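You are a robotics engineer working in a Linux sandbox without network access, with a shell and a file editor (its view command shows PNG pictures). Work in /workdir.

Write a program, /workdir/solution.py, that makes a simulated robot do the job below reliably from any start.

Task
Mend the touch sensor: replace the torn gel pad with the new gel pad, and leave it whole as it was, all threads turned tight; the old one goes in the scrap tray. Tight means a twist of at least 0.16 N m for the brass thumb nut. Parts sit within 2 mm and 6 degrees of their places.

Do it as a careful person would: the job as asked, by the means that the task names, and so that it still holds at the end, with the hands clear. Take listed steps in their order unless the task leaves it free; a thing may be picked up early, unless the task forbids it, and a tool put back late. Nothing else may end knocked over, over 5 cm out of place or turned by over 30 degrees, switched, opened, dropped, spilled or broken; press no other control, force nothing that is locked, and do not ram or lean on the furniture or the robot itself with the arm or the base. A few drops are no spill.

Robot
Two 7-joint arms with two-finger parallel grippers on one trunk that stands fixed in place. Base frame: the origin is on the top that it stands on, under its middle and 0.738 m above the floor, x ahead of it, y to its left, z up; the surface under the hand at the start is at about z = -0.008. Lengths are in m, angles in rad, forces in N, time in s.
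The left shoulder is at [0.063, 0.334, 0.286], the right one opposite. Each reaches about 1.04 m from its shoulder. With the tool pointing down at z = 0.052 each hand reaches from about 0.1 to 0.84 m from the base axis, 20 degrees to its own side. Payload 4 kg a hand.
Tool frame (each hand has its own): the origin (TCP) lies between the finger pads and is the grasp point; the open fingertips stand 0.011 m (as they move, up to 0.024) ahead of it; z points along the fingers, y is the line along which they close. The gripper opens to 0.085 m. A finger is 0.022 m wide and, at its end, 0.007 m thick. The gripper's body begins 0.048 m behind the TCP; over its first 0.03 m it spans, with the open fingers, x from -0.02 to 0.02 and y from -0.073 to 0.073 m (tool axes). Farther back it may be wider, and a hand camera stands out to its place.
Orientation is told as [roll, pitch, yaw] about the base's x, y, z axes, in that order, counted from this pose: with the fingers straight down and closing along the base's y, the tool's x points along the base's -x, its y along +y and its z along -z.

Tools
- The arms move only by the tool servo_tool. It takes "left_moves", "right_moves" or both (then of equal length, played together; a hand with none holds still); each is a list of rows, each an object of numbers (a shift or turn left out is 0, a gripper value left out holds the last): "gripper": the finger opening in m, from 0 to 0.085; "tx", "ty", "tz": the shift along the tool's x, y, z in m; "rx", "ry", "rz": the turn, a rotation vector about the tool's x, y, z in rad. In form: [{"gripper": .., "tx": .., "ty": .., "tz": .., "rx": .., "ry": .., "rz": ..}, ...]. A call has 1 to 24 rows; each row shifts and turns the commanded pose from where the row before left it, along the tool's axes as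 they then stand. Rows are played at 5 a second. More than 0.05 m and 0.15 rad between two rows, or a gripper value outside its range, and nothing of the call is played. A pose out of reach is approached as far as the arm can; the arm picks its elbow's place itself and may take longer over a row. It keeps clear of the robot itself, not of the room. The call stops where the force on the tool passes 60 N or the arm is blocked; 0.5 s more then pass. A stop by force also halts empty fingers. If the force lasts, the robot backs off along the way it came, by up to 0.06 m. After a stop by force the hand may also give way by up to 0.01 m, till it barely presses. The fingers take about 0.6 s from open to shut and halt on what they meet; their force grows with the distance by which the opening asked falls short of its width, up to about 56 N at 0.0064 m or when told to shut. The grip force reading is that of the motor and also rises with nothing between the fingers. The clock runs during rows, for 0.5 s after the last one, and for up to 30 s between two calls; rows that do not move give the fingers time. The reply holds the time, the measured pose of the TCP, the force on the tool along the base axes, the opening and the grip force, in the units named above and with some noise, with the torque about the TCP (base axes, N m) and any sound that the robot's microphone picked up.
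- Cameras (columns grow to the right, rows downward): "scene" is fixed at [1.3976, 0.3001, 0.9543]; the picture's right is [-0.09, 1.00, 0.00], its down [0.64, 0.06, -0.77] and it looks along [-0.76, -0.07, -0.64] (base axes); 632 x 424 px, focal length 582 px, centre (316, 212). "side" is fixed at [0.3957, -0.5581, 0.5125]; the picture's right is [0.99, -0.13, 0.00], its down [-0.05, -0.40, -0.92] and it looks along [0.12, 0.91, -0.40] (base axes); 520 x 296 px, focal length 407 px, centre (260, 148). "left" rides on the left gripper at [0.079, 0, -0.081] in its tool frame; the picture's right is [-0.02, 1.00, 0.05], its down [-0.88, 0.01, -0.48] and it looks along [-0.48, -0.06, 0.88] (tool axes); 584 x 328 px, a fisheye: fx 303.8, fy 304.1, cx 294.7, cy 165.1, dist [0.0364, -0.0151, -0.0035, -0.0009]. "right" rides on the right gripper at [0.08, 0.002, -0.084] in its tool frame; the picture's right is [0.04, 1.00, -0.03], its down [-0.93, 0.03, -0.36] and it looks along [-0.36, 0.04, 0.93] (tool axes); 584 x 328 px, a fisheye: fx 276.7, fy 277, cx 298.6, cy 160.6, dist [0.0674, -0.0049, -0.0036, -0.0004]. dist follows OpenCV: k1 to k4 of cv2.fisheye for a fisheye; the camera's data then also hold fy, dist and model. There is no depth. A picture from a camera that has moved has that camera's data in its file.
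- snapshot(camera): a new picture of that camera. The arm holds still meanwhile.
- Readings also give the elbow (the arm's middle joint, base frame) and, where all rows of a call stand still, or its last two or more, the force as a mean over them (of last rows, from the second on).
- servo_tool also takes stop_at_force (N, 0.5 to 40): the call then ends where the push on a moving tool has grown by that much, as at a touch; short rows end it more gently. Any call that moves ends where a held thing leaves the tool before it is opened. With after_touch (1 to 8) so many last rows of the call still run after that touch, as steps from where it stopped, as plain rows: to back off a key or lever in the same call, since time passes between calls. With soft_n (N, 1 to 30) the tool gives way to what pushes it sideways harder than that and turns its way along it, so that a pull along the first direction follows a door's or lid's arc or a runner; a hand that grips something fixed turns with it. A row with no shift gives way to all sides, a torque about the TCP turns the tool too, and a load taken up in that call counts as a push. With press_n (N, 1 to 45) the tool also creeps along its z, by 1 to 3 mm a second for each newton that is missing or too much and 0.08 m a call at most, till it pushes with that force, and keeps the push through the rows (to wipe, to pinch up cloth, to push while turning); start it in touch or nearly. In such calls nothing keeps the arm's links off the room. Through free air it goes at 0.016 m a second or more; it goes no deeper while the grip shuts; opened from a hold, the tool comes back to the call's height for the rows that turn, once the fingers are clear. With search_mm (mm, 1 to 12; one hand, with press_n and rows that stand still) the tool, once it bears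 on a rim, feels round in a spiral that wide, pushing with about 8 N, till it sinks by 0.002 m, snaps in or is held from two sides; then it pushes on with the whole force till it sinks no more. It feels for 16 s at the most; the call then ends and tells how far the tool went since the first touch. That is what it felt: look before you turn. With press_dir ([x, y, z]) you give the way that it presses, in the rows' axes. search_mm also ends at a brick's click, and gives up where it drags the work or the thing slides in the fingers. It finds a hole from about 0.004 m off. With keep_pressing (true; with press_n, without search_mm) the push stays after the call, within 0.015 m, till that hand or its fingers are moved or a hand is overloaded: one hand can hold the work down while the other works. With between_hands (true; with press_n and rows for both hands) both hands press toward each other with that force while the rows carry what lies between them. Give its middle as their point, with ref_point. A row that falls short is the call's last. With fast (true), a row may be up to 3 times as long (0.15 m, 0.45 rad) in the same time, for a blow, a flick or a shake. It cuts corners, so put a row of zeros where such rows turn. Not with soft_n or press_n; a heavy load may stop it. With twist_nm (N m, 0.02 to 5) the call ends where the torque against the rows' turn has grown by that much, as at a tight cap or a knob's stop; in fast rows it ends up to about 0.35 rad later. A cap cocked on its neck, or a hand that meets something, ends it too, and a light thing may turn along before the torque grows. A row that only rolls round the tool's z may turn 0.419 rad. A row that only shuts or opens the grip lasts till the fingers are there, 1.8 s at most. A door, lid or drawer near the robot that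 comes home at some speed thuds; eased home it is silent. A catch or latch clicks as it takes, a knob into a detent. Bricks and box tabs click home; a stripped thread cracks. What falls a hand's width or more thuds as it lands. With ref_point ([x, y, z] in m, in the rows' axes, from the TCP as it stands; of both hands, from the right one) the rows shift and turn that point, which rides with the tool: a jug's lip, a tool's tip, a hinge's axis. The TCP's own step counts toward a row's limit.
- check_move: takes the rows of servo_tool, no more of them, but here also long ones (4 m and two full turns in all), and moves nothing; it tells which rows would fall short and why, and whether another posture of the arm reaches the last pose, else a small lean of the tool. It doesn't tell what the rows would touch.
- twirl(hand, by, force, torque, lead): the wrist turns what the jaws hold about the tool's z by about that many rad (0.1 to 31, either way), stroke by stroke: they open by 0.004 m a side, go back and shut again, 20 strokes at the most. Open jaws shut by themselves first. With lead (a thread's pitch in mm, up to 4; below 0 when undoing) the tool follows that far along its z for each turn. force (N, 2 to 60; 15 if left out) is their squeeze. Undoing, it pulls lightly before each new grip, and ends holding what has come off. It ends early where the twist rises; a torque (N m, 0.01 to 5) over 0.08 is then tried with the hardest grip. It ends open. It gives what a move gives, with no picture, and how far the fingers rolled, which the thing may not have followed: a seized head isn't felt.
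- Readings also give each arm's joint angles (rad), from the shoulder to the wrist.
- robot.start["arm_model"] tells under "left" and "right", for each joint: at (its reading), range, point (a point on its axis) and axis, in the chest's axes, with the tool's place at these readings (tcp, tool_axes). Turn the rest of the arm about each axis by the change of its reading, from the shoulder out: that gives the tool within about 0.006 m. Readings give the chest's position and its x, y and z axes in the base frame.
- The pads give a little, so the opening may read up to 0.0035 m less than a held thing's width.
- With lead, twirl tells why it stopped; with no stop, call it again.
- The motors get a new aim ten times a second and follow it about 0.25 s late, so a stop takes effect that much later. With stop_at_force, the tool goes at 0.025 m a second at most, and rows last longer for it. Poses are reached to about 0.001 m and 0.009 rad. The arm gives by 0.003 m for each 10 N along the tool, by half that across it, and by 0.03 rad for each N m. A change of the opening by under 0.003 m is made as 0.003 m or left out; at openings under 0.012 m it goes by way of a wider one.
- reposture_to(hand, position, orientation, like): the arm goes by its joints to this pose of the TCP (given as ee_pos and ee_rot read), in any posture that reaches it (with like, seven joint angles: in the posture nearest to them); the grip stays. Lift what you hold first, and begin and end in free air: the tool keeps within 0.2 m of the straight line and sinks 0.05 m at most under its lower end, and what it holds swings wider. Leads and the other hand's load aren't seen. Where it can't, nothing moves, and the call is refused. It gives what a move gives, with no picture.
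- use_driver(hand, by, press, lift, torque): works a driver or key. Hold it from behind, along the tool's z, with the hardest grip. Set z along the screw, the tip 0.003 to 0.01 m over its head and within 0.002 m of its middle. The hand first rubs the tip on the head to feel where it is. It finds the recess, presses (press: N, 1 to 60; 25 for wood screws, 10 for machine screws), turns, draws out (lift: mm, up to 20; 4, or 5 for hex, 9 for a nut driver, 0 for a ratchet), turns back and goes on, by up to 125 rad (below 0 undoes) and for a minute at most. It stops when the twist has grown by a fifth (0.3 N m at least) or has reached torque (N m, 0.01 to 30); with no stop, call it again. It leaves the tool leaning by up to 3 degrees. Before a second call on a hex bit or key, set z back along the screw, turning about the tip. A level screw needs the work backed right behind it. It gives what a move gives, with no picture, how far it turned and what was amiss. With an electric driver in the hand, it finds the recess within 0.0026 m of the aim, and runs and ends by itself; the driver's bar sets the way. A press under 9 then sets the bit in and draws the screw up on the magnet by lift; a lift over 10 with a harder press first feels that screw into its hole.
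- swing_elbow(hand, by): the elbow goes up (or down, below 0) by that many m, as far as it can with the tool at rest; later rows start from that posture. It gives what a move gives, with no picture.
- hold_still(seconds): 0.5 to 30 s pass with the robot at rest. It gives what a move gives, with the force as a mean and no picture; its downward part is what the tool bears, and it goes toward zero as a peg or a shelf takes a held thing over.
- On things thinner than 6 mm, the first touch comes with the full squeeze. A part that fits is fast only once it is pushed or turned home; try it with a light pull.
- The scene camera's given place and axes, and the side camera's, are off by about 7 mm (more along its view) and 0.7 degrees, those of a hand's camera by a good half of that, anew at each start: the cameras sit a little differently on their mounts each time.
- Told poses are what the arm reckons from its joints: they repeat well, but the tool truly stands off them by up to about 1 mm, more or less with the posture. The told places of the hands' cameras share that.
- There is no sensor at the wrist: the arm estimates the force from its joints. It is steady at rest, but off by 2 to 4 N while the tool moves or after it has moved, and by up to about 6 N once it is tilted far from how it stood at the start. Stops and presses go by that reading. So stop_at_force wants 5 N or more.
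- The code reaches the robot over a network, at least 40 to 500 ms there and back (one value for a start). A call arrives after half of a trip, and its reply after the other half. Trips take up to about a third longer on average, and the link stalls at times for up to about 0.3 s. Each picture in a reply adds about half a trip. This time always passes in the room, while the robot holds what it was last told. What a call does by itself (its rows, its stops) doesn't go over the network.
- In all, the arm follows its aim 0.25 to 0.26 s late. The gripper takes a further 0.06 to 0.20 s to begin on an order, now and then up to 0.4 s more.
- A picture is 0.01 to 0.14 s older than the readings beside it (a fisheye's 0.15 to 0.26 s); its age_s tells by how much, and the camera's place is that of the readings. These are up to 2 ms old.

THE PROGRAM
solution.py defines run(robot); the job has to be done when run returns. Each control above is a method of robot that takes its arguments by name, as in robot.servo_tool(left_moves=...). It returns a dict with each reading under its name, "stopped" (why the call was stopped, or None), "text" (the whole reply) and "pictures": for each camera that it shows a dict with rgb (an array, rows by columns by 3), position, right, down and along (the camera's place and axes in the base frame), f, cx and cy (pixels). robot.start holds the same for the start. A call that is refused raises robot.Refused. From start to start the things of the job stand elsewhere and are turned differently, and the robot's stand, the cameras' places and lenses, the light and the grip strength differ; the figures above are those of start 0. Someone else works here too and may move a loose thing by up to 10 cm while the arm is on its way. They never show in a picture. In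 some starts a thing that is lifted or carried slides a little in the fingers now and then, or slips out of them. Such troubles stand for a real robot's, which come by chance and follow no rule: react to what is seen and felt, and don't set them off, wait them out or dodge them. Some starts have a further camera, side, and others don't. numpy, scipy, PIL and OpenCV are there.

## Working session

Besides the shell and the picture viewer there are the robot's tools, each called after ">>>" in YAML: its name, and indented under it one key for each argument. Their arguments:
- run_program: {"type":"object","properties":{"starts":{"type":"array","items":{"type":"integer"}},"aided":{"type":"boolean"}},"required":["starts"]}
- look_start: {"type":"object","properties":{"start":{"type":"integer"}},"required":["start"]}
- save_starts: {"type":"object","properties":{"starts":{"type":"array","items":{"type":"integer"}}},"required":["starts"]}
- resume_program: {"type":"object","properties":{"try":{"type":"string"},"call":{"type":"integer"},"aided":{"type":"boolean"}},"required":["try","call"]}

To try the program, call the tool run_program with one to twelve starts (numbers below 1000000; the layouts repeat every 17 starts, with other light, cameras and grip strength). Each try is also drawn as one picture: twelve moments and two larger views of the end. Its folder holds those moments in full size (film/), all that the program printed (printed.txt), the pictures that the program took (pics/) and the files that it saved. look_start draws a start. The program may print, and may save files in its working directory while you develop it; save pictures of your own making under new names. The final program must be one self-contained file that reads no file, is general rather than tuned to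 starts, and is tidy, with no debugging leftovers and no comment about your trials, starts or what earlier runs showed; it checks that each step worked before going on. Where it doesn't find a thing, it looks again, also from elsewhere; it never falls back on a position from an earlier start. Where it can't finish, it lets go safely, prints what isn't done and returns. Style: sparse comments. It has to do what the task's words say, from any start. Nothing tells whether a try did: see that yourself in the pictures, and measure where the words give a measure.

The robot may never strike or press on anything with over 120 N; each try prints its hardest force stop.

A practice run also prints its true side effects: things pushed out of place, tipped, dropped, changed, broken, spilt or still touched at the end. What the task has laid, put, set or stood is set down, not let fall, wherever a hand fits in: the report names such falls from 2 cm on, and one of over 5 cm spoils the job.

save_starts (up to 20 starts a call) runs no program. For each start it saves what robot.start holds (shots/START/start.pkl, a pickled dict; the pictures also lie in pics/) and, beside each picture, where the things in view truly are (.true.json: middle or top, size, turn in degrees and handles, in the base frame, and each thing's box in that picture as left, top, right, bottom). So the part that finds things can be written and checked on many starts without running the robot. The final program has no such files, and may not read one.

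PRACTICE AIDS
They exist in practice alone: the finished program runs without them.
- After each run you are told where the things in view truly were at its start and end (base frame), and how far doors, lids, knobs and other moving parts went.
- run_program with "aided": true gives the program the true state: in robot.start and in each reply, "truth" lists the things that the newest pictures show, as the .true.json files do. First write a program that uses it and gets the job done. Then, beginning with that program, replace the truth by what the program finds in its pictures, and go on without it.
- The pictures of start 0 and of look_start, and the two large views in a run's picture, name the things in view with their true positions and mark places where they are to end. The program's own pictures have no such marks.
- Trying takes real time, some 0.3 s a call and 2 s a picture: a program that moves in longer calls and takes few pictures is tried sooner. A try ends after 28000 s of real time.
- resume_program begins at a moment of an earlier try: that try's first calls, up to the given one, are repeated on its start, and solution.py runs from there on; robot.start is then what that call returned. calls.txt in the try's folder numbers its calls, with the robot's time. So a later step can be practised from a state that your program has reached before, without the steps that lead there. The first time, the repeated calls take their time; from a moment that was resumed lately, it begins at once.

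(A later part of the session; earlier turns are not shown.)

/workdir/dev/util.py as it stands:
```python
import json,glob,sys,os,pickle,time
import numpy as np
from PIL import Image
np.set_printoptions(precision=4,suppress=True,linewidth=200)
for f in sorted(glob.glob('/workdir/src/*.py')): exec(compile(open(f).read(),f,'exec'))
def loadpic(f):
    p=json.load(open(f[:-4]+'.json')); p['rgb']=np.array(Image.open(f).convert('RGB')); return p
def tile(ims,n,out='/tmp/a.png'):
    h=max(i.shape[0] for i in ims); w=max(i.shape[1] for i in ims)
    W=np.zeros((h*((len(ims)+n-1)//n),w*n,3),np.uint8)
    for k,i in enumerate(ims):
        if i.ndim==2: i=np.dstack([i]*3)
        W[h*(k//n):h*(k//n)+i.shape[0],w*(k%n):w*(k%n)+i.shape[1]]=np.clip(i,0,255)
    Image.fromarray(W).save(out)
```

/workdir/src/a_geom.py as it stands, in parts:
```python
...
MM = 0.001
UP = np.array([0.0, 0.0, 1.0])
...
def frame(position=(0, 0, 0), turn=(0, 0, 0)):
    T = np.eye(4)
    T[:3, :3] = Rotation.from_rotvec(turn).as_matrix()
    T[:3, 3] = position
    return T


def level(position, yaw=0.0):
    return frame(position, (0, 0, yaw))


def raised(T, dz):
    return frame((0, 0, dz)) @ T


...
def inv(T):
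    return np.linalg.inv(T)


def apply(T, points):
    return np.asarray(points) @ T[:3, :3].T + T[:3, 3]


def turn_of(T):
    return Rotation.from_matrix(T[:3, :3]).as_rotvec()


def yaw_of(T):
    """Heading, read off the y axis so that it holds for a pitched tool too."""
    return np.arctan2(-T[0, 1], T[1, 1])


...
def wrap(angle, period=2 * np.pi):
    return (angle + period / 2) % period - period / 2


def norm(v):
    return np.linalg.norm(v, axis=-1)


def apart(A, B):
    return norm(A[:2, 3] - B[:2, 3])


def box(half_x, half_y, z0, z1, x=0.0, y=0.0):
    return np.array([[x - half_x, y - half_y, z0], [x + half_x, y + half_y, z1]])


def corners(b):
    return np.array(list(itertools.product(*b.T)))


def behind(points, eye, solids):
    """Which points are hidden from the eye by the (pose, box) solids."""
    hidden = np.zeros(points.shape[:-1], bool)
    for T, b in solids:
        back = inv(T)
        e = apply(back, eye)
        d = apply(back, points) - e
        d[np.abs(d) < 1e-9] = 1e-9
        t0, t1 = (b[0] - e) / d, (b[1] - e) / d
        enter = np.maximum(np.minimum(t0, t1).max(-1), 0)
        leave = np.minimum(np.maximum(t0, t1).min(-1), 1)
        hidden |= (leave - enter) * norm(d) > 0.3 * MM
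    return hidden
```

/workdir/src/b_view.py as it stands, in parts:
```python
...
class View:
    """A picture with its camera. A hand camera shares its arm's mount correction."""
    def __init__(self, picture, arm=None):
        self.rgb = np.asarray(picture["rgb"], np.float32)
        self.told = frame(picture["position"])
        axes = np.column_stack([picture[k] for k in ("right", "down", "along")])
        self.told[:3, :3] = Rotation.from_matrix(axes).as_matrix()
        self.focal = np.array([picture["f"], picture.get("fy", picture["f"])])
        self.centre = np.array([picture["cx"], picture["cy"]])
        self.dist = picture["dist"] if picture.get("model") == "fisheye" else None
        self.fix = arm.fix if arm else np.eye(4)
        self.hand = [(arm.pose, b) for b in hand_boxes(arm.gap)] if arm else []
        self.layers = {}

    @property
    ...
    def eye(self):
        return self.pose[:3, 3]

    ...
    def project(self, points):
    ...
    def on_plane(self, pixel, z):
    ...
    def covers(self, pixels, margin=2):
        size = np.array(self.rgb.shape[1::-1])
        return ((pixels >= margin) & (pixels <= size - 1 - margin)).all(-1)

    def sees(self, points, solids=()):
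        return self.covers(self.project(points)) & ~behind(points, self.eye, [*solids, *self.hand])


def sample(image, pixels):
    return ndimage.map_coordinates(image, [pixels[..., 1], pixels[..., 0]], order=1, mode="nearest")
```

View /tmp/a.png

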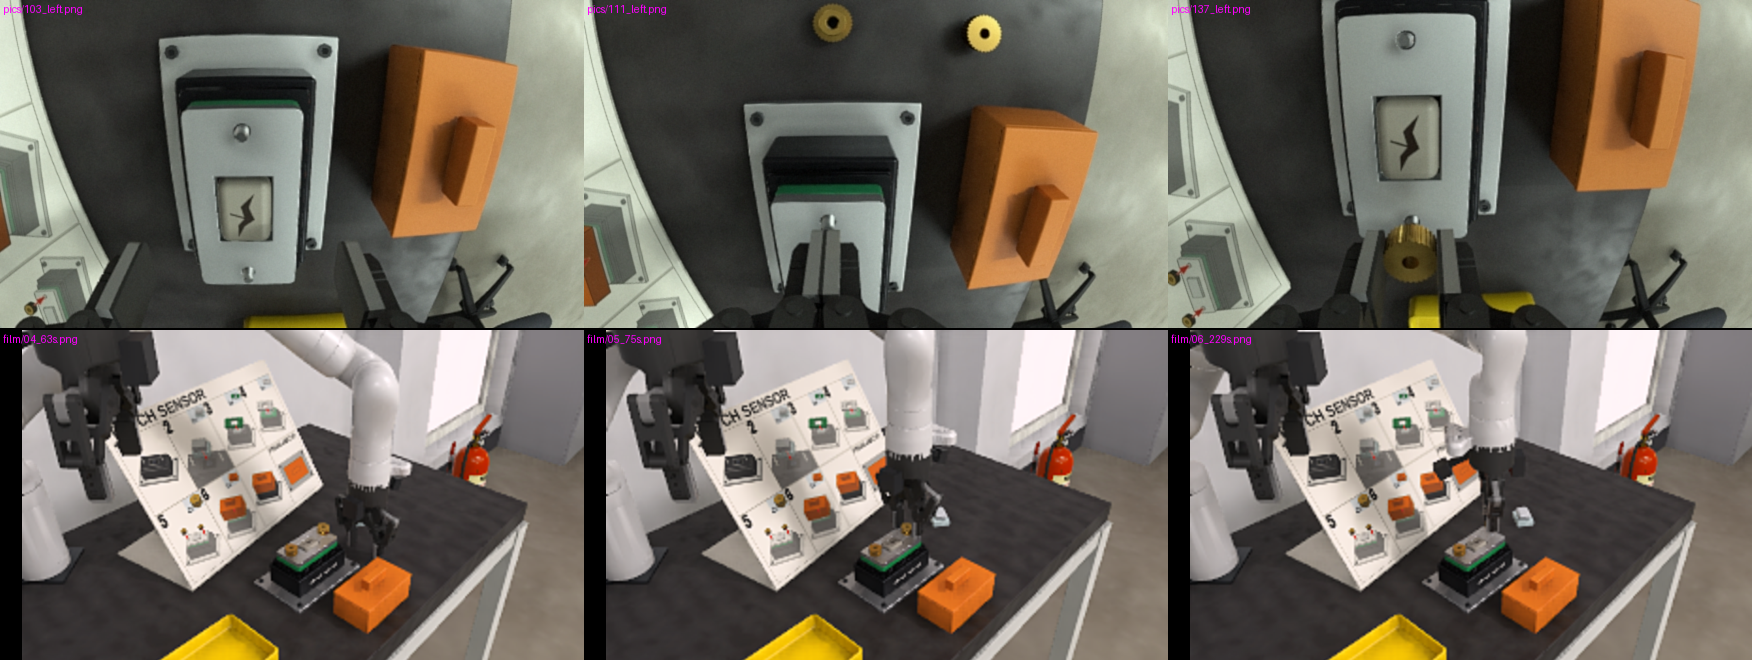

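```bash
cd /workdir/runs/007_start1; python -c "
import pickle
for n in ('t','tw','h','on'):
    d=pickle.load(open(n+'.pkl','rb')); print(n,d['text'][:100],[(t['name'],t.get('yaw')) for t in d['truth']])
"; ls pics/*left.png | tr '\n' ' '; cd /workdir/dev; python -c "
from util import *
fs=sorted(glob.glob('../runs/007_start1/pics/*left.png'))[7:16]
tile([cv2.resize(loadpic(f)['rgb'][190:328,150:340],None,fx=2,fy=2,interpolation=cv2.INTER_CUBIC) for f in fs],5)"
```

```text
t taken []
tw taken [('new gel pad', 101.0), ('light ring', 48.0), ('clamp plate', 48.0), ('brass thumb nut', 48.0), ('dust hood', 48.0), ('torn gel pad', 48.0), ('scrap tray', 47.0), ('scrap tray', 47.0), ('leaflet', 57.0)]
h taken []
on taken []
pics/103_left.png pics/111_left.png pics/113_left.png pics/115_left.png pics/120_left.png pics/126_left.png pics/137_left.png pics/139_left.png pics/142_left.png pics/145_left.png pics/148_left.png pics/153_left.png pics/158_left.png pics/163_left.png pics/169_left.png pics/174_left.png pics/185_left.png pics/187_left.png pics/190_left.png pics/192_left.png pics/194_left.png pics/197_left.png 
```

View /tmp/a.png

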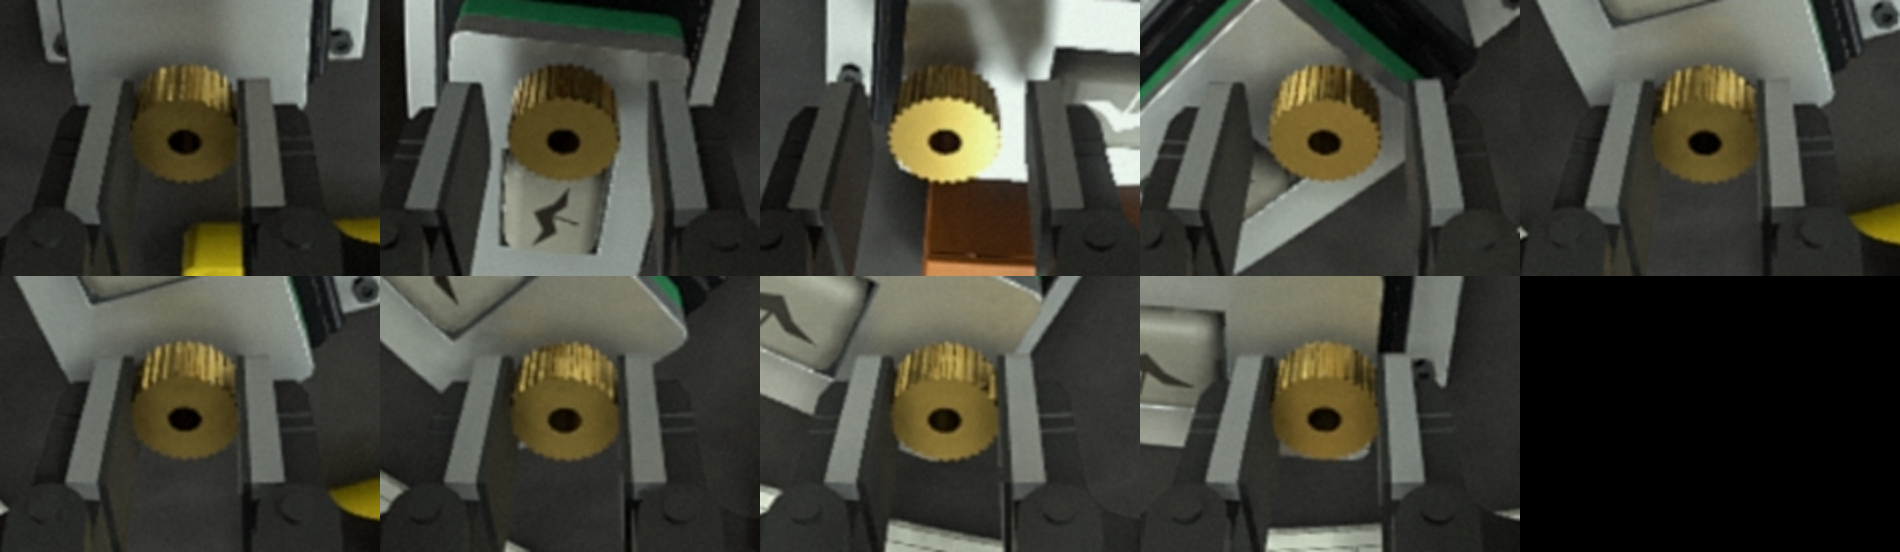

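```bash
cd /workdir; cat > src/c_shapes.py <<'EOF'
# ---------------------------------------------------------------- part models

def rectangle(half_x, half_y, z, corner=1.0, side=1, hole=False):
    """Edge samples in mm: place, outward normal, and +1 or -1 for an upper or lower rim."""
    rows = []
    for axis, sign in itertools.product((0, 1), (-1, 1)):
        across, along = (half_x, half_y)[axis], (half_y, half_x)[axis] - corner - 1
        for t in np.linspace(-along, along, int(along / 1.8) + 2):
            place, normal = [t, t, z], [0, 0, 0]
            place[axis], normal[axis] = sign * across, -sign if hole else sign
            rows.append([*place, *normal, side])
    return rows


def circle(radius, z, x=0.0, y=0.0, side=1, hole=False):
    out = -1 if hole else 1
    angles = np.linspace(0, 2 * np.pi, 32 if radius > 6 else 12, endpoint=False)
    return [[x + radius * c, y + radius * s, z, out * c, out * s, 0, side]
            for c, s in zip(np.cos(angles), np.sin(angles))]


def mirrored(*places):
    return [[sx * x, sy * y, z] for x, y, z in places for sx in (-1, 1) for sy in (-1, 1)]


def windowed(colour, thickness, half_x, half_y, seat):
    return dict(
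        colour=colour, size=(100, 52, thickness), grip=52, tips=1.3, seat=seat,
        edges=rectangle(50, 26, thickness, 4) + rectangle(half_x, half_y, thickness, hole=True)
        + circle(3.5, thickness, 40, hole=True) + circle(3.5, thickness, -40, hole=True),
        face=mirrored((44, 16, thickness), (30, 18, thickness), (30, 6, thickness), (18, 22, thickness)),
        boxes=[box(25 - half_x / 2, 26, 0, thickness, x=s * (25 + half_x / 2)) for s in (-1, 1)]
        + [box(half_x, 13 - half_y / 2, 0, thickness, y=s * (13 + half_y / 2)) for s in (-1, 1)])


# In mm at scale 1, from the middle of each part's foot. grip: width between the fingers;
# tips: height of the fingertips in the grip; seat: height of the foot in the whole sensor.
STUD_X, STUD_TOP = 40, 81
DRAWINGS = {
    "base": dict(
        colour="pale", size=(160, 110, 57),
        edges=rectangle(80, 55, 8) + sum((circle(4.4, 11, x, y) for x, y, _ in mirrored((71, 46, 0))), []),
        face=mirrored((72, 25, 8), (72, 8, 8), (50, 47, 8), (20, 47, 8)),
        boxes=[box(80, 55, 0, 8), box(59.4, 35.4, 8, 47), box(56, 32, 47, 57),
               box(3, 3, 57, STUD_TOP, STUD_X), box(3, 3, 57, STUD_TOP, -STUD_X)]),
    "hood": dict(
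        colour="orange", size=(118.8, 70.8, 68), grip=16, tips=54, seat=47,
        edges=rectangle(59.4, 35.4, 52) + rectangle(59.4, 35.4, 0, side=-1),
        face=mirrored((48, 24, 52), (48, 8, 52), (30, 26, 52)),
        boxes=[box(59.4, 35.4, 0, 52), box(25, 8, 52, 68)]),
    "nut": dict(
        colour="brass", size=(22, 22, 15), grip=22, tips=2, seat=74,
        edges=circle(11, 15) + 2 * circle(3.3, 15, hole=True),
        face=mirrored((7, 2.5, 15), (2.5, 7, 15)),
        boxes=[box(9.5, 5.5, 0, 15), box(5.5, 9.5, 0, 15)]),
    "plate": windowed("pale", 8, 18.5, 13.5, 66),
    "ring": windowed("green", 9, 22.7, 17.7, 57),
    "pad": dict(
        colour="pale", size=(44, 34, 24), grip=34, tips=4.8, seat=53.5,
        edges=rectangle(22, 17, 12) + rectangle(22, 17, 0, side=-1),
        face=mirrored((20, 10, 12), (20, 3, 12), (14, 15, 12)),
        boxes=[box(22, 17, 0, 12), box(17.5, 12.5, 12, 24)]),
}


class Part:
    def __init__(self, name, kind, scale=1.0, pose=None):
        self.name, self.kind, self.pose = name, kind, pose
        self.colour = DRAWINGS[kind]["colour"]
        self.seat = None
        self.resize(scale)

    def resize(self, scale):
        drawing, unit = DRAWINGS[self.kind], scale * MM
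        edges = np.array(drawing["edges"], float)
        self.scale = scale
        self.points, self.normals, self.sides = edges[:, :3] * unit, edges[:, 3:6], edges[:, 6]
        self.tangents = np.cross(UP, self.normals)
        self.size, self.face, self.boxes, self.width, self.tips, self.seat_height = (
            np.array(drawing.get(key, 0)) * unit for key in ("size", "face", "boxes", "grip", "tips", "seat"))
        self.hull = np.vstack([corners(b) for b in self.boxes])

    def solids(self, pose=None):
        return [(self.pose if pose is None else pose, b) for b in self.boxes]


EOF
cat > src/d_fit.py <<'EOF'
# ---------------------------------------------------------------- fitting the models to pictures

def colours_at(view, pixels):
    return np.stack([sample(view.rgb[..., c], pixels) for c in range(3)], -1)


def outline(view, part, pose, others=()):
    """The edge samples that the view shows: their indices, pixels and outward normals."""
    points, R = apply(pose, part.points), pose[:3, :3]
    to_eye = (view.eye - points) @ R
    wall, cap = (to_eye * part.normals).sum(1) > 0, to_eye[:, 2] * part.sides > 0
    index = np.flatnonzero((wall | cap) & view.sees(points, [*others, *part.solids(pose)]))
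    points = points[index]
    pixels = view.project(points)
    along = view.project(points + part.tangents[index] @ R.T * 0.2 * MM) - pixels
    normals = np.column_stack([-along[:, 1], along[:, 0]]) / (norm(along)[:, None] + 1e-9)
    return index, pixels, normals


def match_edges(view, part, pose, reach, others=()):
    """For each visible sample, the colour step across it that lies within reach (in pixels)."""
    index, pixels, normals = outline(view, part, pose, others)
    steps = np.arange(-reach - 1.5, reach + 1.51, 0.5)
    along = normals[:, ::-1] * [1, -1]
    line = pixels[:, None] + steps[:, None] * normals[:, None]
    profile = np.mean([colours_at(view, line + k * along[:, None]) for k in (-1, 0, 1)], 0)
    slope = norm(profile[:, 2:] - profile[:, :-2])
    before, here, after = slope[:, :-2], slope[:, 1:-1], slope[:, 2:]
    steps = steps[2:-2]
    peaks = np.where((here >= before) & (here > after) & (here > 5), here / (here + 25), 0)
    best = (np.arange(len(index)), (peaks * np.exp(-(steps / reach) ** 2)).argmax(1))
    curve = np.minimum(before[best] - 2 * here[best] + after[best], -1e-6)
    offset = steps[best[1]] + np.clip(0.25 * (before[best] - after[best]) / curve, -0.5, 0.5)
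    return index, pixels + offset[:, None] * normals, normals, peaks[best]


FLAT, FREE = (0, 1, 5), (0, 1, 2, 3, 4, 5)
SCALE, MOUNT = (6,), (7, 8, 9, 10, 11, 12)


def fit(sights, pose, free=FLAT, reaches=(5, 3, 2, 2)):
    """Refine a pose on sights of (view, part, the part's place in that pose, other solids).

    SCALE and MOUNT among the free values also adjust the parts' size and the camera's mount.
    """
    free = list(free)
    spread = np.array([0.01] * 3 + [0.15] * 3 + [0.05] + [0.005] * 3 + [0.01] * 3)[free]
    fix, parts = sights[0][0].fix, {sight[1] for sight in sights}

    def placed(T, part, place):
        return T @ frame(np.array(place) * part.scale * MM)

    for reach in reaches:
        matches = [match_edges(v, p, placed(pose, p, place), reach, o) for v, p, place, o in sights]
        strength = np.concatenate([m[3] for m in matches])
        if np.count_nonzero(strength) < 8:
            break
        old_fix = fix.copy()

        def errors(x):
            fix[:] = old_fix @ frame(x[7:10], x[10:13])
            T = pose @ frame(x[:3], x[3:6]) @ np.diag([1 + x[6]] * 3 + [1])
            return np.concatenate([
                ((v.project(apply(placed(T, p, place), p.points[index])) - found) * normals).sum(1)
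                for (v, p, place, _), (index, found, normals, _) in zip(sights, matches)])

        x = np.zeros(13)
        error = errors(x)
        J = np.column_stack([(errors(1e-5 * np.eye(13)[k]) - error) / 1e-5 for k in free])
        for soft in (0.6, 0.4, 0.25, 0.25):
            weight = strength / (1 + ((error + J @ x[free]) / (soft * reach)) ** 2)
            x[free] = -np.linalg.solve((J.T * weight) @ J + np.diag(spread ** -2), (J.T * weight) @ error)
        errors(x)
        pose = pose @ frame(x[:3], x[3:6])
        if x[6]:
            for part in parts:
                part.resize(part.scale * (1 + x[6]))
    return pose


def fit_part(views, part, pose, others=(), **options):
    return fit([(view, part, (0, 0, 0), others) for view in views], pose, **options)


def agreement(view, part, pose, others=()):
    """The share of the part's outline that lies on edges of the picture."""
    index, found, _, strength = match_edges(view, part, pose, 2, others)
    off = norm(found - view.project(apply(pose, part.points[index])))
    good = np.clip(strength / 0.35, 0, 1) * np.clip(2 - off / 0.8, 0, 1)
    return good.sum() / max(len(index), 0.2 * len(part.points))


EOF
cat >> dev/util.py <<'EOF'
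def draw(view,items,zoom=2,crop=None):
    im=cv2.resize(view.rgb.astype(np.uint8),None,fx=zoom,fy=zoom,interpolation=cv2.INTER_CUBIC); allp=[]
    for part,pose,others in items:
        i,px,n=outline(view,part,pose,others); allp.append(px)
        for p in px: cv2.circle(im,tuple(np.round(((p+0.5)*zoom-0.5)*16).astype(int)),12,(255,0,255),-1,cv2.LINE_AA,4)
    if crop:
        c=(view.project(items[0][1][:3,3])*zoom).astype(int)
        x=int(np.clip(c[0]-crop//2,0,im.shape[1]-crop)); y=int(np.clip(c[1]-crop//2,0,max(0,im.shape[0]-crop))); im=im[y:y+crop,x:x+crop]
    return im
class FakeArm:
    def __init__(s,start,hand):
        s.fix=np.eye(4); s.gap=0.085
        T=frame(start[hand+'_ee_pos'],Rotation.from_euler('xyz',start[hand+'_ee_rot']).as_rotvec())@FINGERS_DOWN
        s.mount=inv(T)@View(start['pictures'][hand]).told
    def view(s,f,gap=0.085):
        p=loadpic(f); s.pose=View(p).told@inv(s.mount); s.gap=gap; v=View(p,s); v.tool=s.pose; return v
EOF
cat > dev/m2.py <<'EOF'
from util import *
from scipy.optimize import least_squares
A=FakeArm(pickle.load(open('../shots/1/start.pkl','rb')),'left')
V=lambda n,g=0.085: A.view(f's1/{n:03d}_left.png',g)
S=level((0.5543,0.3003,-0.006),np.radians(48)-np.pi)
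P={k:Part(k,k,1.025) for k in DRAWINGS}
def seat(k,x=0): return (x,0,DRAWINGS[k].get('seat',0))
def sol(ks): return sum((P[k].solids(S@frame(np.array(seat(k,x))*P[k].scale*MM)) for k,x in ks),[])
def sights(v,ks): return [(v,P[k],seat(k,x),sol([q for q in ks if q!=(k,x)])) for k,x in ks]
B=('base',0); full=[B,('plate',0),('nut',40),('nut',-40),('pad',0),('ring',0)]
si=[]
for n in (4,7): si+=sights(V(n),[B,('hood',0)])
si+=sights(V(10,0.04),[B,('hood',0)])
for n in (25,29,31,34,38,40): si+=sights(V(n),full)[:4]
si+=sights(V(103,0.075),[B,('plate',0),('pad',0),('ring',0)])[:2]
si+=sights(V(122,0.075),[B,('ring',0),('pad',0)])[:2] if os.path.exists('s1/122_left.png') else []
si+=sights(V(139,0.075),[B,('pad',0)]) if os.path.exists('s1/139_left.png') else []
si+=sights(V(137,0.065),[B,('pad',0)])
t=time.time()
S=fit(si,S,FLAT+SCALE+MOUNT,(12,8,5,3,2,2,2))
print(time.time()-t,S[:3,3],np.degrees(yaw_of(S)),P['base'].scale,A.fix[:3,3],turn_of(A.fix))
print([ (p.name,round(agreement(v,p,S@frame(np.array(pl)*p.scale*MM),o),2)) for v,p,pl,o in si])
for k,p in P.items():
    E=np.array(DRAWINGS[k]['edges']); key=np.round(np.c_[E[:,2],np.where(np.abs(E[:,3:5]).max(1)==1,1,0)],1)
    d=(E[:,:2]*E[:,3:5]).sum(1)
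    groups={}
    i=0
    for j in range(len(E)):
        if k=='base': g='rect' if E[j,2]==8 else 'screw'
        elif k in('plate','ring'): g='outer' if abs(E[j,0])==50 or abs(E[j,1])==26 else ('hole' if abs(E[j,0])>30 else 'win')
        elif k=='nut': g='outer' if d[j]>0 else 'hole'
        else: g='top' if E[j,6]>0 else 'bot'
        groups.setdefault(g,[]).append(j)
    for g,js in groups.items():
        M=[]
        for v,q,pl,o in si:
            if q is p:
                T=S@frame(np.array(pl)*p.scale*MM); idx,f,n,w=match_edges(v,p,T,2.5,o); m=np.isin(idx,js)&(w>0.25); M.append((v,T,idx[m],f[m],n[m]))
        def r(x): return np.concatenate([((v.project(apply(T,p.points[i]+MM*(p.normals[i]*[x[0],x[1],0]+[x[3],x[4],x[2]])))-f)*n).sum(1) for v,T,i,f,n in M]+[0.1*x])
        o=least_squares(r,np.zeros(5),loss='soft_l1',f_scale=0.3)
        print(k,g,len(o.fun),'grow x,y dz shift x,y',o.x.round(2),np.median(np.abs(o.fun)).round(2))
EOF
cd dev; ls s1/*.png | tr '\n' ' ' | sed 's/s1\///g; s/_left.png//g'; python m2.py
```

```text
000 004 007 010 012 025 029 031 034 038 040 061 064 067 070 072 075 080 083 086 089 091 093 097 101 103 105 108 110 113 116 120 122 125 127 129 133 137 139 142 144 146 149 0.7027688026428223 [ 0.5542  0.3002 -0.006 ] -131.88592717737538 1.0237442197539286 [ 0.0049 -0.0009  0.0038] [0.0013 0.0062 0.0011]
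[('base', np.float64(1.0)), ('hood', np.float64(0.54)), ('base', np.float64(1.0)), ('hood', np.float64(0.43)), ('base', np.float64(0.99)), ('hood', np.float64(0.45)), ('base', np.float64(1.0)), ('plate', np.float64(0.99)), ('nut', np.float64(0.98)), ('nut', np.float64(0.93)), ('base', np.float64(0.98)), ('plate', np.float64(1.0)), ('nut', np.float64(0.9)), ('nut', np.float64(0.88)), ('base', np.float64(0.98)), ('plate', np.float64(0.99)), ('nut', np.float64(0.91)), ('nut', np.float64(0.94)), ('base', np.float64(0.96)), ('plate', np.float64(0.99)), ('nut', np.float64(0.92)), ('nut', np.float64(0.59)), ('base', np.float64(0.97)), ('plate', np.float64(0.97)), ('nut', np.float64(0.8)), ('nut', np.float64(0.83)), ('base', np.float64(0.9)), ('plate', np.float64(0.81)), ('nut', np.float64(0.99)), ('nut', np.float64(0.75)), ('base', np.float64(0.98)), ('plate', np.float64(0.98)), ('base', np.float64(0.98)), ('ring', np.float64(0.65)), ('base', np.float64(0.83)), ('pad', np.float64(0.36)), ('base', np.float64(0.96)), ('pad', np.float64(0.91))]
base rect 1337 grow x,y dz shift x,y [-0.06 -0.01 -0.15  0.04  0.01] 0.25
base screw 412 grow x,y dz shift x,y [ 0.03  0.05 -0.13 -0.05 -0.09] 0.42
hood top 230 grow x,y dz shift x,y [-0.54 -0.4  -2.69 -0.23  0.2 ] 0.26
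hood bot 65 grow x,y dz shift x,y [-0.06  0.    0.61  0.06 -0.01] 0.14
nut outer 362 grow x,y dz shift x,y [-0.13 -0.2   0.36 -0.02 -0.03] 0.36
nut hole 293 grow x,y dz shift x,y [ 0.18  0.17  0.45  0.03 -0.02] 0.26
plate outer 477 grow x,y dz shift x,y [ 0.03  0.08 -0.16 -0.19  0.02] 0.25
plate win 200 grow x,y dz shift x,y [-0.08 -0.02 -0.51  0.03  0.07] 0.24
plate hole 14 grow x,y dz shift x,y [ 1.82 -0.13  0.29 -2.31  0.27] 0.08
ring outer 83 grow x,y dz shift x,y [ 0.09  0.19 -0.26 -0.41 -0.53] 0.15
ring win 43 grow x,y dz shift x,y [ 0.11  0.79  0.05  0.34 -0.07] 0.17
ring hole 14 grow x,y dz shift x,y [-0.01  0.45 -2.34  1.41 -0.48] 0.07
pad top 71 grow x,y dz shift x,y [ 0.17  0.17 -0.66 -0.3   0.64] 0.12
pad bot 5 grow x,y dz shift x,y [0. 0. 0. 0. 0.] 0.0
```

```bash
cd /workdir; python - <<'EOF'
s=open('src/c_shapes.py').read()
s=s.replace('''grip=16, tips=54, seat=47,
        edges=rectangle(59.4, 35.4, 52) + rectangle(59.4, 35.4, 0, side=-1),
        face=mirrored((48, 24, 52), (48, 8, 52), (30, 26, 52)),
        boxes=[box(59.4, 35.4, 0, 52), box(25, 8, 52, 68)]),''','''grip=(50, 16, 59), tips=51.5, seat=47.5,
        edges=rectangle(58.9, 35, 49) + rectangle(59.4, 35.4, 0, side=-1),
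        face=mirrored((48, 24, 49), (48, 8, 49), (30, 26, 49)),
        boxes=[box(58.9, 35, 0, 49), box(25, 8, 49, 68)]),''')
s=s.replace("grip=22, tips=2,","grip=(22, 22, 7.5), tips=2,").replace("circle(11, 15) + 2 * circle(3.3, 15","circle(10.85, 15) + 2 * circle(3.45, 15")
s=s.replace("grip=52, tips=1.3","grip=(100, 52, thickness / 2), tips=1.3").replace("grip=34, tips=4.8","grip=(44, 34, 6), tips=4.8")
s=s.replace("rectangle(22, 17, 12) +","rectangle(22, 17, 11.7) +").replace("box(22, 17, 0, 12), box(17.5, 12.5, 12, 24)","box(22, 17, 0, 11.7), box(17.5, 12.5, 11.7, 24)")
s=s.replace("face=mirrored((20, 10, 12), (20, 3, 12), (14, 15, 12))","face=mirrored((12, 8, 24), (7, 8, 24), (2, 8, 24))")
s=s.replace("22.7, 17.7, 57","22.8, 17.8, 57")
s=s.replace("""grip: width between the fingers;
# tips: height of the fingertips in the grip;""","""grip: length, width and middle height
# of what the fingers take; tips: height of the fingertips in the grip;
#""")
open('src/c_shapes.py','w').write(s)
s=open('src/a_geom.py').read()
i=s.index('def behind')
s=s[:i]+'''def lattice(b, step):
    axes = [np.linspace(lo, hi, int((hi - lo) / step) + 2) for lo, hi in b.T]
    return np.stack(np.meshgrid(*axes), -1).reshape(-1, 3)


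def square_grid(centre, radius, cell):
    count = int(radius / cell)
    axis = np.arange(-count, count + 1) * cell
    return centre + np.stack(np.meshgrid(axis, axis, [0]), -1)[:, :, 0]


def grown(solids, margin):
    return [(T, b + np.outer([-1, 1], np.ones(3) * margin)) for T, b in solids]


def crossing(starts, ends, solid):
    """The fractions of their way at which lines enter and leave a (pose, box) solid."""
    back, b = inv(solid[0]), solid[1]
    start = apply(back, starts)
    way = apply(back, ends) - start
    way[np.abs(way) < 1e-9] = 1e-9
    t0, t1 = (b[0] - start) / way, (b[1] - start) / way
    return np.maximum(np.minimum(t0, t1).max(-1), 0), np.minimum(np.maximum(t0, t1).min(-1), 1)


def behind(points, eye, solids):
    hidden, length = np.zeros(points.shape[:-1], bool), norm(points - eye)
    for solid in solids:
        enter, leave = crossing(eye, points, solid)
        hidden |= (leave - enter) * length > 0.3 * MM
    return hidden


def tops(points, solids):
    """The height of the highest solid over or under each point."""
    top, flat = np.full(points.shape[:-1], -1.0), points * [1, 1, 0]
    for solid in solids:
        enter, leave = crossing(flat + UP, flat - UP, solid)
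        top = np.where(leave > enter, np.maximum(top, 1 - 2 * enter), top)
    return top


'''
open('src/a_geom.py','w').write(s)
s=open('src/b_view.py').read()
s=s.replace("        self.layers = {}\n","")
open('src/b_view.py','w').write(s)
EOF
cat > src/e_find.py <<'EOF'
# ---------------------------------------------------------------- finding things

def coloured(rgb, colour):
    hsv = cv2.cvtColor(np.float32(rgb).reshape(-1, 1, 3) / 255, cv2.COLOR_RGB2HSV)
    hue, saturation, value = np.moveaxis(hsv.reshape(np.shape(rgb)), -1, 0)
    if colour == "pale":
        return (saturation < 0.33) & (value > 0.28)
    low, high, least = {"orange": (10, 37, 0.55), "yellow": (39, 70, 0.55),
                        "green": (105, 178, 0.25), "brass": (25, 66, 0.3)}[colour]
    match = (hue > low) & (hue < high) & (saturation > least) & (value > 0.15)
    return match | (value > 0.93) if colour == "brass" else match


def blobs(view, colour):
    mask = coloured(cv2.GaussianBlur(view.rgb, (0, 0), 0.8), colour).astype(np.uint8)
    mask = cv2.morphologyEx(mask, cv2.MORPH_OPEN, np.ones((3, 3)))
    contours, _ = cv2.findContours(mask, cv2.RETR_EXTERNAL, cv2.CHAIN_APPROX_NONE)
    return sorted((c for c in contours if cv2.contourArea(c) > 100), key=cv2.contourArea, reverse=True)


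def hood_places(views):
    """Rough places of orange things of the hood's size, the likeliest first."""
    found = []
    for view in views:
        for blob in blobs(view, "orange"):
            place = view.on_plane(blob[:, 0].mean(0), 0.075)
            area = cv2.contourArea(blob) * (norm(place - view.eye) / view.focal[0]) ** 2
            if 0.003 < area < 0.018 and norm(place) < 1.0:
                around = place + lattice(box(0.015, 0.015, -0.01, 0.01), 0.01)
                votes = sum((coloured(colours_at(v, v.project(around)), "orange") & v.sees(around)).mean()
                            for v in views)
                found.append((votes * min(area, 0.007) ** 2, place))
    places = []
    for _, place in sorted(found, key=lambda item: -item[0]):
        if all(norm(place - other) > 0.07 for other in places):
            places.append(place)
    return places


def footprint(view, colour, foot, top, smallest, largest):
    """Pose and size of an upright coloured box that is wholly in view, or None."""
    for blob in blobs(view, colour):
        if not view.covers(blob[:, 0]).all():
            continue
        low, high = (cv2.convexHull(np.float32(view.on_plane(blob[:, 0], z)[:, :2] / MM)) for z in (foot, top))
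        area, common = cv2.intersectConvexConvex(low, high)
        if area <= 0:
            continue
        centre, sides, degrees = cv2.minAreaRect(common)
        size = np.sort(sides)[::-1] * MM
        if (size > smallest).all() and (size < largest).all() and area > 0.85 * np.prod(sides):
            yaw = np.radians(degrees + (90 if sides[0] < sides[1] else 0))
            return level((centre[0] * MM, centre[1] * MM, foot), yaw), size
    return None


def edge_field(view, grid, others):
    """Edge directions, as doubled angles, of the picture laid flat on the grid."""
    pixels = np.float32(view.project(grid))
    image = cv2.GaussianBlur(cv2.remap(view.rgb, pixels, None, cv2.INTER_LINEAR), (0, 0), 0.8)
    gradient = cv2.Sobel(image, -1, 1, 0) / 8 + 1j * cv2.Sobel(image, -1, 0, 1) / 8
    field = (gradient ** 2).sum(-1) / ((np.abs(gradient) ** 2).sum(-1) + 80)
    coarse = view.sees(grid[::3, ::3], others)
    seen = np.kron(coarse, np.ones((3, 3)))[:len(grid), :len(grid)] * view.covers(pixels, 4)
    return np.float32(field.real * seen), np.float32(field.imag * seen)


def search(view, part, guesses, radius, others=(), keep=12):
    """Slide each guessed pose sideways to where its outline meets the most edges."""
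    centre = np.mean([apply(T, part.size * UP / 2) for T in guesses], 0)
    cell = max(1.1 * norm(centre - view.eye) / view.focal[0], part.size[0] / 55)
    shifts = int(radius / cell)
    grid = square_grid(centre, radius + 1.2 * norm(part.size), cell)
    real, imaginary = edge_field(view, grid, others)
    span, found = 2 * shifts + 1, []
    for guess in guesses:
        points, R = apply(guess, part.points), guess[:3, :3]
        index = rim_seen(view.eye, part, guess)
        index = index[::max(1, len(index) // 36)]
        if len(index) < 12:
            continue
        flat, ahead = (view.eye + (p - view.eye) * (centre[2] - view.eye[2]) / (p[:, 2:] - view.eye[2])
                       for p in (points[index], points[index] + part.tangents[index] @ R.T * MM))
        angles = 2 * np.arctan2(*(ahead - flat).T[1::-1])
        cells = np.clip(np.round((flat - grid[0, 0]) / cell).astype(int) - shifts, 0, len(grid) - span)
        score = np.zeros((span, span), np.float32)
        for (j, i, _), angle in zip(cells, np.float32(angles)):
            score += real[i:i + span, j:j + span] * np.cos(angle)
            score += imaginary[i:i + span, j:j + span] * np.sin(angle)
        for _ in range(max(2, keep // len(guesses))):
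            _, peak, _, (j, i) = cv2.minMaxLoc(score)
            found.append((peak / len(index), frame(((j - shifts) * cell, (i - shifts) * cell, 0)) @ guess))
            cv2.circle(score, (j, i), 8, -99, -1)
    poses = []
    for _, pose in sorted(found, key=lambda item: -item[0]):
        if sum(apart(pose, other) < 0.01 for other in poses) < keep / 4 and looks_like(view, part, pose, others):
            poses.append(pose)
            if len(poses) == keep:
                break
    return poses


def looks_like(view, part, pose, others=()):
    points = apply(pose, part.face)
    points = points[view.sees(points, others)]
    return len(points) > 2 and coloured(colours_at(view, view.project(points)), part.colour).mean() > 0.65


def shows_tear(view, pad):
    points = apply(pad.pose, lattice(box(10, 5, 24, 24), 1) * pad.scale * MM)
    grey = colours_at(view, view.project(points)).mean(-1)
    return np.percentile(grey, 6) < 0.65 * np.percentile(grey, 70)


def plain(view):
    """Pixels without an edge or a strong colour."""
    smooth = cv2.GaussianBlur(view.rgb, (0, 0), 1.5)
    light = np.log(smooth.mean(-1) + 30)
    slope = np.hypot(cv2.Sobel(light, -1, 1, 0), cv2.Sobel(light, -1, 0, 1)) / 8
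    return (slope < 0.03) & (np.ptp(smooth, axis=-1) < 0.3 * smooth.max(-1) + 12)


class Table:
    """Where the bare table top is, as far as it is seen around the sensor."""

    CELL = 0.005

    def __init__(self, views, sensor, solids):
        self.grid = square_grid(sensor[:3, 3], 0.6, self.CELL)
        solids = grown(solids, 0.008)
        near = norm(self.grid - sensor[:3, 3]) < 0.15
        votes = np.zeros(self.grid.shape[:2])
        for view in views:
            pixels = view.project(self.grid)
            seen = view.sees(self.grid, solids + grown(view.hand, 0.004))
            grey = sample(cv2.GaussianBlur(view.rgb.mean(-1), (0, 0), 1.5), pixels)
            usual = np.median(grey[seen & near])
            even = seen & (sample(cv2.erode(np.float32(plain(view)), np.ones((3, 3))), pixels) > 0.5)
            patches, _ = ndimage.label(even & (grey < 2.2 * usual + 20))
            seeds = np.bincount(patches[near & (grey < 1.3 * usual)], minlength=1)
            bare = np.isin(patches, 1 + np.flatnonzero(seeds[1:] > 20))
            votes += bare * 2.0 - seen
        covered = np.all([behind(self.grid, v.eye, grown(solids, 0.012)) for v in views], 0)
        self.mask = (votes > 0) | covered
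        specks, _ = ndimage.label(~self.mask)
        self.mask |= np.bincount(specks.ravel())[specks] < 25
        self.inside = ndimage.distance_transform_edt(self.mask) * self.CELL
        self.outside = ndimage.distance_transform_edt(~self.mask) * self.CELL

    def read(self, layer, points):
        return sample(layer, (points - self.grid[0, 0]) / self.CELL)

    def hazard(self, points):
        """How high something may stand there: what is not bare table could rise like the leaflet."""
        depth = self.read(self.outside, points) - 0.004
        return np.where(depth > 0, np.minimum(1.6 * depth, TALLEST), -1)


TALLEST = 0.29


EOF
python - <<'EOF'
s=open('/workdir/src/d_fit.py').read()
a=s.index('def outline'); b=s.index('    pixels = view.project(points)\n')
s=s[:a]+'''def rim_seen(eye, part, pose):
    """The edge samples that the part itself does not hide."""
    points = apply(pose, part.points)
    to_eye = (eye - points) @ pose[:3, :3]
    wall, cap = (to_eye * part.normals).sum(1) > 0, to_eye[:, 2] * part.sides > 0
    return np.flatnonzero((wall | cap) & ~behind(points, eye, part.solids(pose)))


def outline(view, part, pose, others=()):
    """The edge samples that the view shows: their indices, pixels and normals."""
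    index, R = rim_seen(view.eye, part, pose), pose[:3, :3]
    index = index[view.sees(apply(pose, part.points[index]), others)]
    points = apply(pose, part.points[index])
'''+s[b:]
open('/workdir/src/d_fit.py','w').write(s)
EOF
cat >> dev/util.py <<'EOF'
def truth(s):
    T={}
    for f in glob.glob(f'/workdir/shots/{s%17}/pics/*.true.json'):
        for t in json.load(open(f))['things']:
            if 'centre' in t: T[t['name']]=t
    return T
EOF
cat > dev/t1.py <<'EOF'
from util import *
errs=[]
for s in sorted(map(int,os.listdir('../shots'))):
    d=pickle.load(open(f'../shots/{s}/start.pkl','rb')); T=truth(s); r=[]
    for cams in (('scene','left','right','side'),('scene','left','right')):
        p=hood_places([View(d['pictures'][c]) for c in cams]); r.append((len(p),round(norm(p[0][:2]-T['dust hood']['centre'][:2])*1000) if p else None))
    errs.append((s,r))
print(errs)
ims=[]
for s in range(17):
  d=pickle.load(open(f'../shots/{s}/start.pkl','rb')); T=truth(s); h=T['dust hood']; z0=T['scrap tray']['foot_top_z'][0]
  S=level((*h['centre'][:2],z0),np.radians(h['yaw'])); sc=h['size'][0]/0.1188
  sol=Part('b','base',sc,S).solids()+Part('h','hood',sc,raised(S,0.0475*sc)).solids()
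  for n in ('scrap tray','new gel pad'):
      t=T[n]; sol.append((level((*t['centre'][:2],z0),np.radians(t['yaw'])),box(t['size'][0]/2,t['size'][1]/2,0,t['size'][2])))
  if s in (2,15): 
      A=FakeArm(d,'left'); vs=[A.view(f) for f in sorted(glob.glob(f'../runs/005_start{s}/pics/*left.png'))[1:4]]
  else: vs=[FakeArm(d,c).view(f'../shots/{s}/pics/000_{c}.png') for c in (['right'] if s%2 else ['left'])]
  t=time.time(); tb=Table(vs,S,sol); v=vs[0]
  im=colours_at(v,v.project(tb.grid))*v.covers(v.project(tb.grid))[...,None]; im[tb.mask,2]+=90; ims.append(cv2.resize(im,None,fx=1.25,fy=1.25))
  f=footprint(v,'yellow',z0+0.004,z0+0.026,(0.12,0.085),(0.18,0.135)); g=footprint(v,'orange',0.043,0.093,(0.095,0.055),(0.145,0.095))
  print(s,round(time.time()-t,2),f and (f[0][:2,3]-T['scrap tray']['centre'][:2],f[1]-T['scrap tray']['size'][:2]),g and (g[0][:2,3]-h['centre'][:2],g[1]-h['size'][:2],round(wrap(yaw_of(g[0])-yaw_of(S),np.pi),2)))
tile(ims,6)
A=FakeArm(pickle.load(open('../shots/1/start.pkl','rb')),'left')
for n,p in ((4,[0.5545,0.299,0.2505]),(7,[0.5539,0.301,0.1631]),(34,[0.5543,0.2997,0.1207]),(38,[0.554,0.2999,0.1207])): print(A.view(f's1/{n:03d}_left.png').tool[:3,3]-p)
EOF
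cd dev; python t1.py
```

```text
[(0, [(1, 12), (1, 12)]), (1, [(1, 12), (1, 19)]), (2, [(1, 20), (1, 20)]), (3, [(1, 15), (1, 15)]), (4, [(1, 18), (1, 18)]), (5, [(2, 9), (2, 9)]), (6, [(1, 9), (1, 9)]), (7, [(2, 5), (2, 5)]), (8, [(1, 12), (1, 12)]), (9, [(1, 25), (1, 25)]), (10, [(2, 20), (1, 20)]), (11, [(1, 12), (1, 12)]), (12, [(1, 15), (1, 15)]), (13, [(1, 13), (1, 13)]), (14, [(1, 8), (1, 8)]), (15, [(2, 24), (2, 24)]), (16, [(1, 9), (1, 9)]), (17, [(1, 16), (1, 16)]), (18, [(1, 7), (1, 7)]), (19, [(1, 26), (1, 26)]), (20, [(1, 20), (1, 20)]), (26, [(1, 12), (1, 12)]), (28, [(1, 8), (1, 8)]), (32, [(2, 14), (2, 14)]), (33, [(1, 4), (1, 4)]), (36, [(1, 15), (1, 15)]), (45, [(1, 15), (1, 15)]), (49, [(1, 7), (1, 7)]), (53, [(1, 11), (1, 11)]), (66, [(1, 22), (1, 22)]), (70, [(1, 24), (1, 24)]), (83, [(1, 30), (1, 30)]), (100003, [(1, 20), (1, 20)]), (555555, [(1, 7), (1, 7)]), (999999, [(1, 11), (1, 11)])]
0 0.28 None (array([ 0.001 , -0.0021]), array([0.0005, 0.0017]), np.float64(0.02))
1 0.26 (array([-0.0076, -0.0007]), array([0.0083, 0.0049])) (array([-0.007 , -0.0014]), array([0.0048, 0.0037]), np.float64(-0.01))
2 0.76 (array([-0.005 ,  0.0059]), array([0.0035, 0.0041])) (array([-0.0049,  0.0042]), array([0.0026, 0.0014]), np.float64(-0.0))
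3 0.26 (array([-0.0046,  0.0049]), array([0.0096, 0.0087])) (array([-0.0101, -0.002 ]), array([-0.0003,  0.0035]), np.float64(-0.01))
4 0.27 (array([0.007 , 0.0065]), array([0.0025, 0.0026])) (array([-0.0029,  0.0113]), array([-0.0055, -0.0049]), np.float64(0.01))
5 0.26 (array([-0.0021,  0.0021]), array([0.0057, 0.0043])) (array([-0.0003,  0.0042]), array([0.0061, 0.0036]), np.float64(-0.02))
6 0.26 (array([-0.0004,  0.0063]), array([-0.0043, -0.0026])) (array([-0.0086,  0.0084]), array([-0.0058, -0.0081]), np.float64(0.01))
7 0.26 (array([-0.0048,  0.0009]), array([0.0033, 0.0015])) (array([0.0039, 0.0047]), array([0.0128, 0.007 ]), np.float64(-0.02))
8 0.25 (array([-0.0037,  0.001 ]), array([0.0016, 0.0036])) (array([-0.0073,  0.0043]), array([-0.0027, -0.0005]), np.float64(0.01))
9 0.27 (array([-0.0036, -0.0011]), array([-0.0004,  0.0001])) None
10 0.26 (array([ 0.0025, -0.0027]), array([0.0011, 0.0043])) (array([ 0.0038, -0.0035]), array([-0.0014,  0.0043]), np.float64(0.01))
11 0.26 None (array([-0.0024, -0.0039]), array([-0.0001, -0.0013]), np.float64(0.01))
12 0.25 (array([-0.0073, -0.0109]), array([0.0054, 0.0064])) (array([-0.0026, -0.0088]), array([0.0021, 0.0069]), np.float64(0.01))
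13 0.26 (array([-0.0031, -0.0001]), array([0.0039, 0.0045])) (array([-0.0005,  0.0003]), array([0.0121, 0.008 ]), np.float64(0.01))
14 0.26 (array([0.0039, 0.0028]), array([0.0022, 0.0005])) (array([0.0011, 0.0054]), array([-0.0014, -0.0007]), np.float64(-0.0))
15 0.71 (array([-0.0003, -0.0001]), array([0.0004, 0.0033])) (array([ 0.0016, -0.0001]), array([0.0012, 0.0016]), np.float64(0.02))
16 0.26 (array([ 0.0021, -0.0028]), array([-0.0015,  0.0005])) (array([-0.0033,  0.0005]), array([-0.0065, -0.0104]), np.float64(-0.01))
[-0.0001  0.0001 -0.    ]
[-0.0002 -0.      0.    ]
[-0.0002 -0.0001  0.0001]
[-0.0002 -0.0002  0.    ]
```

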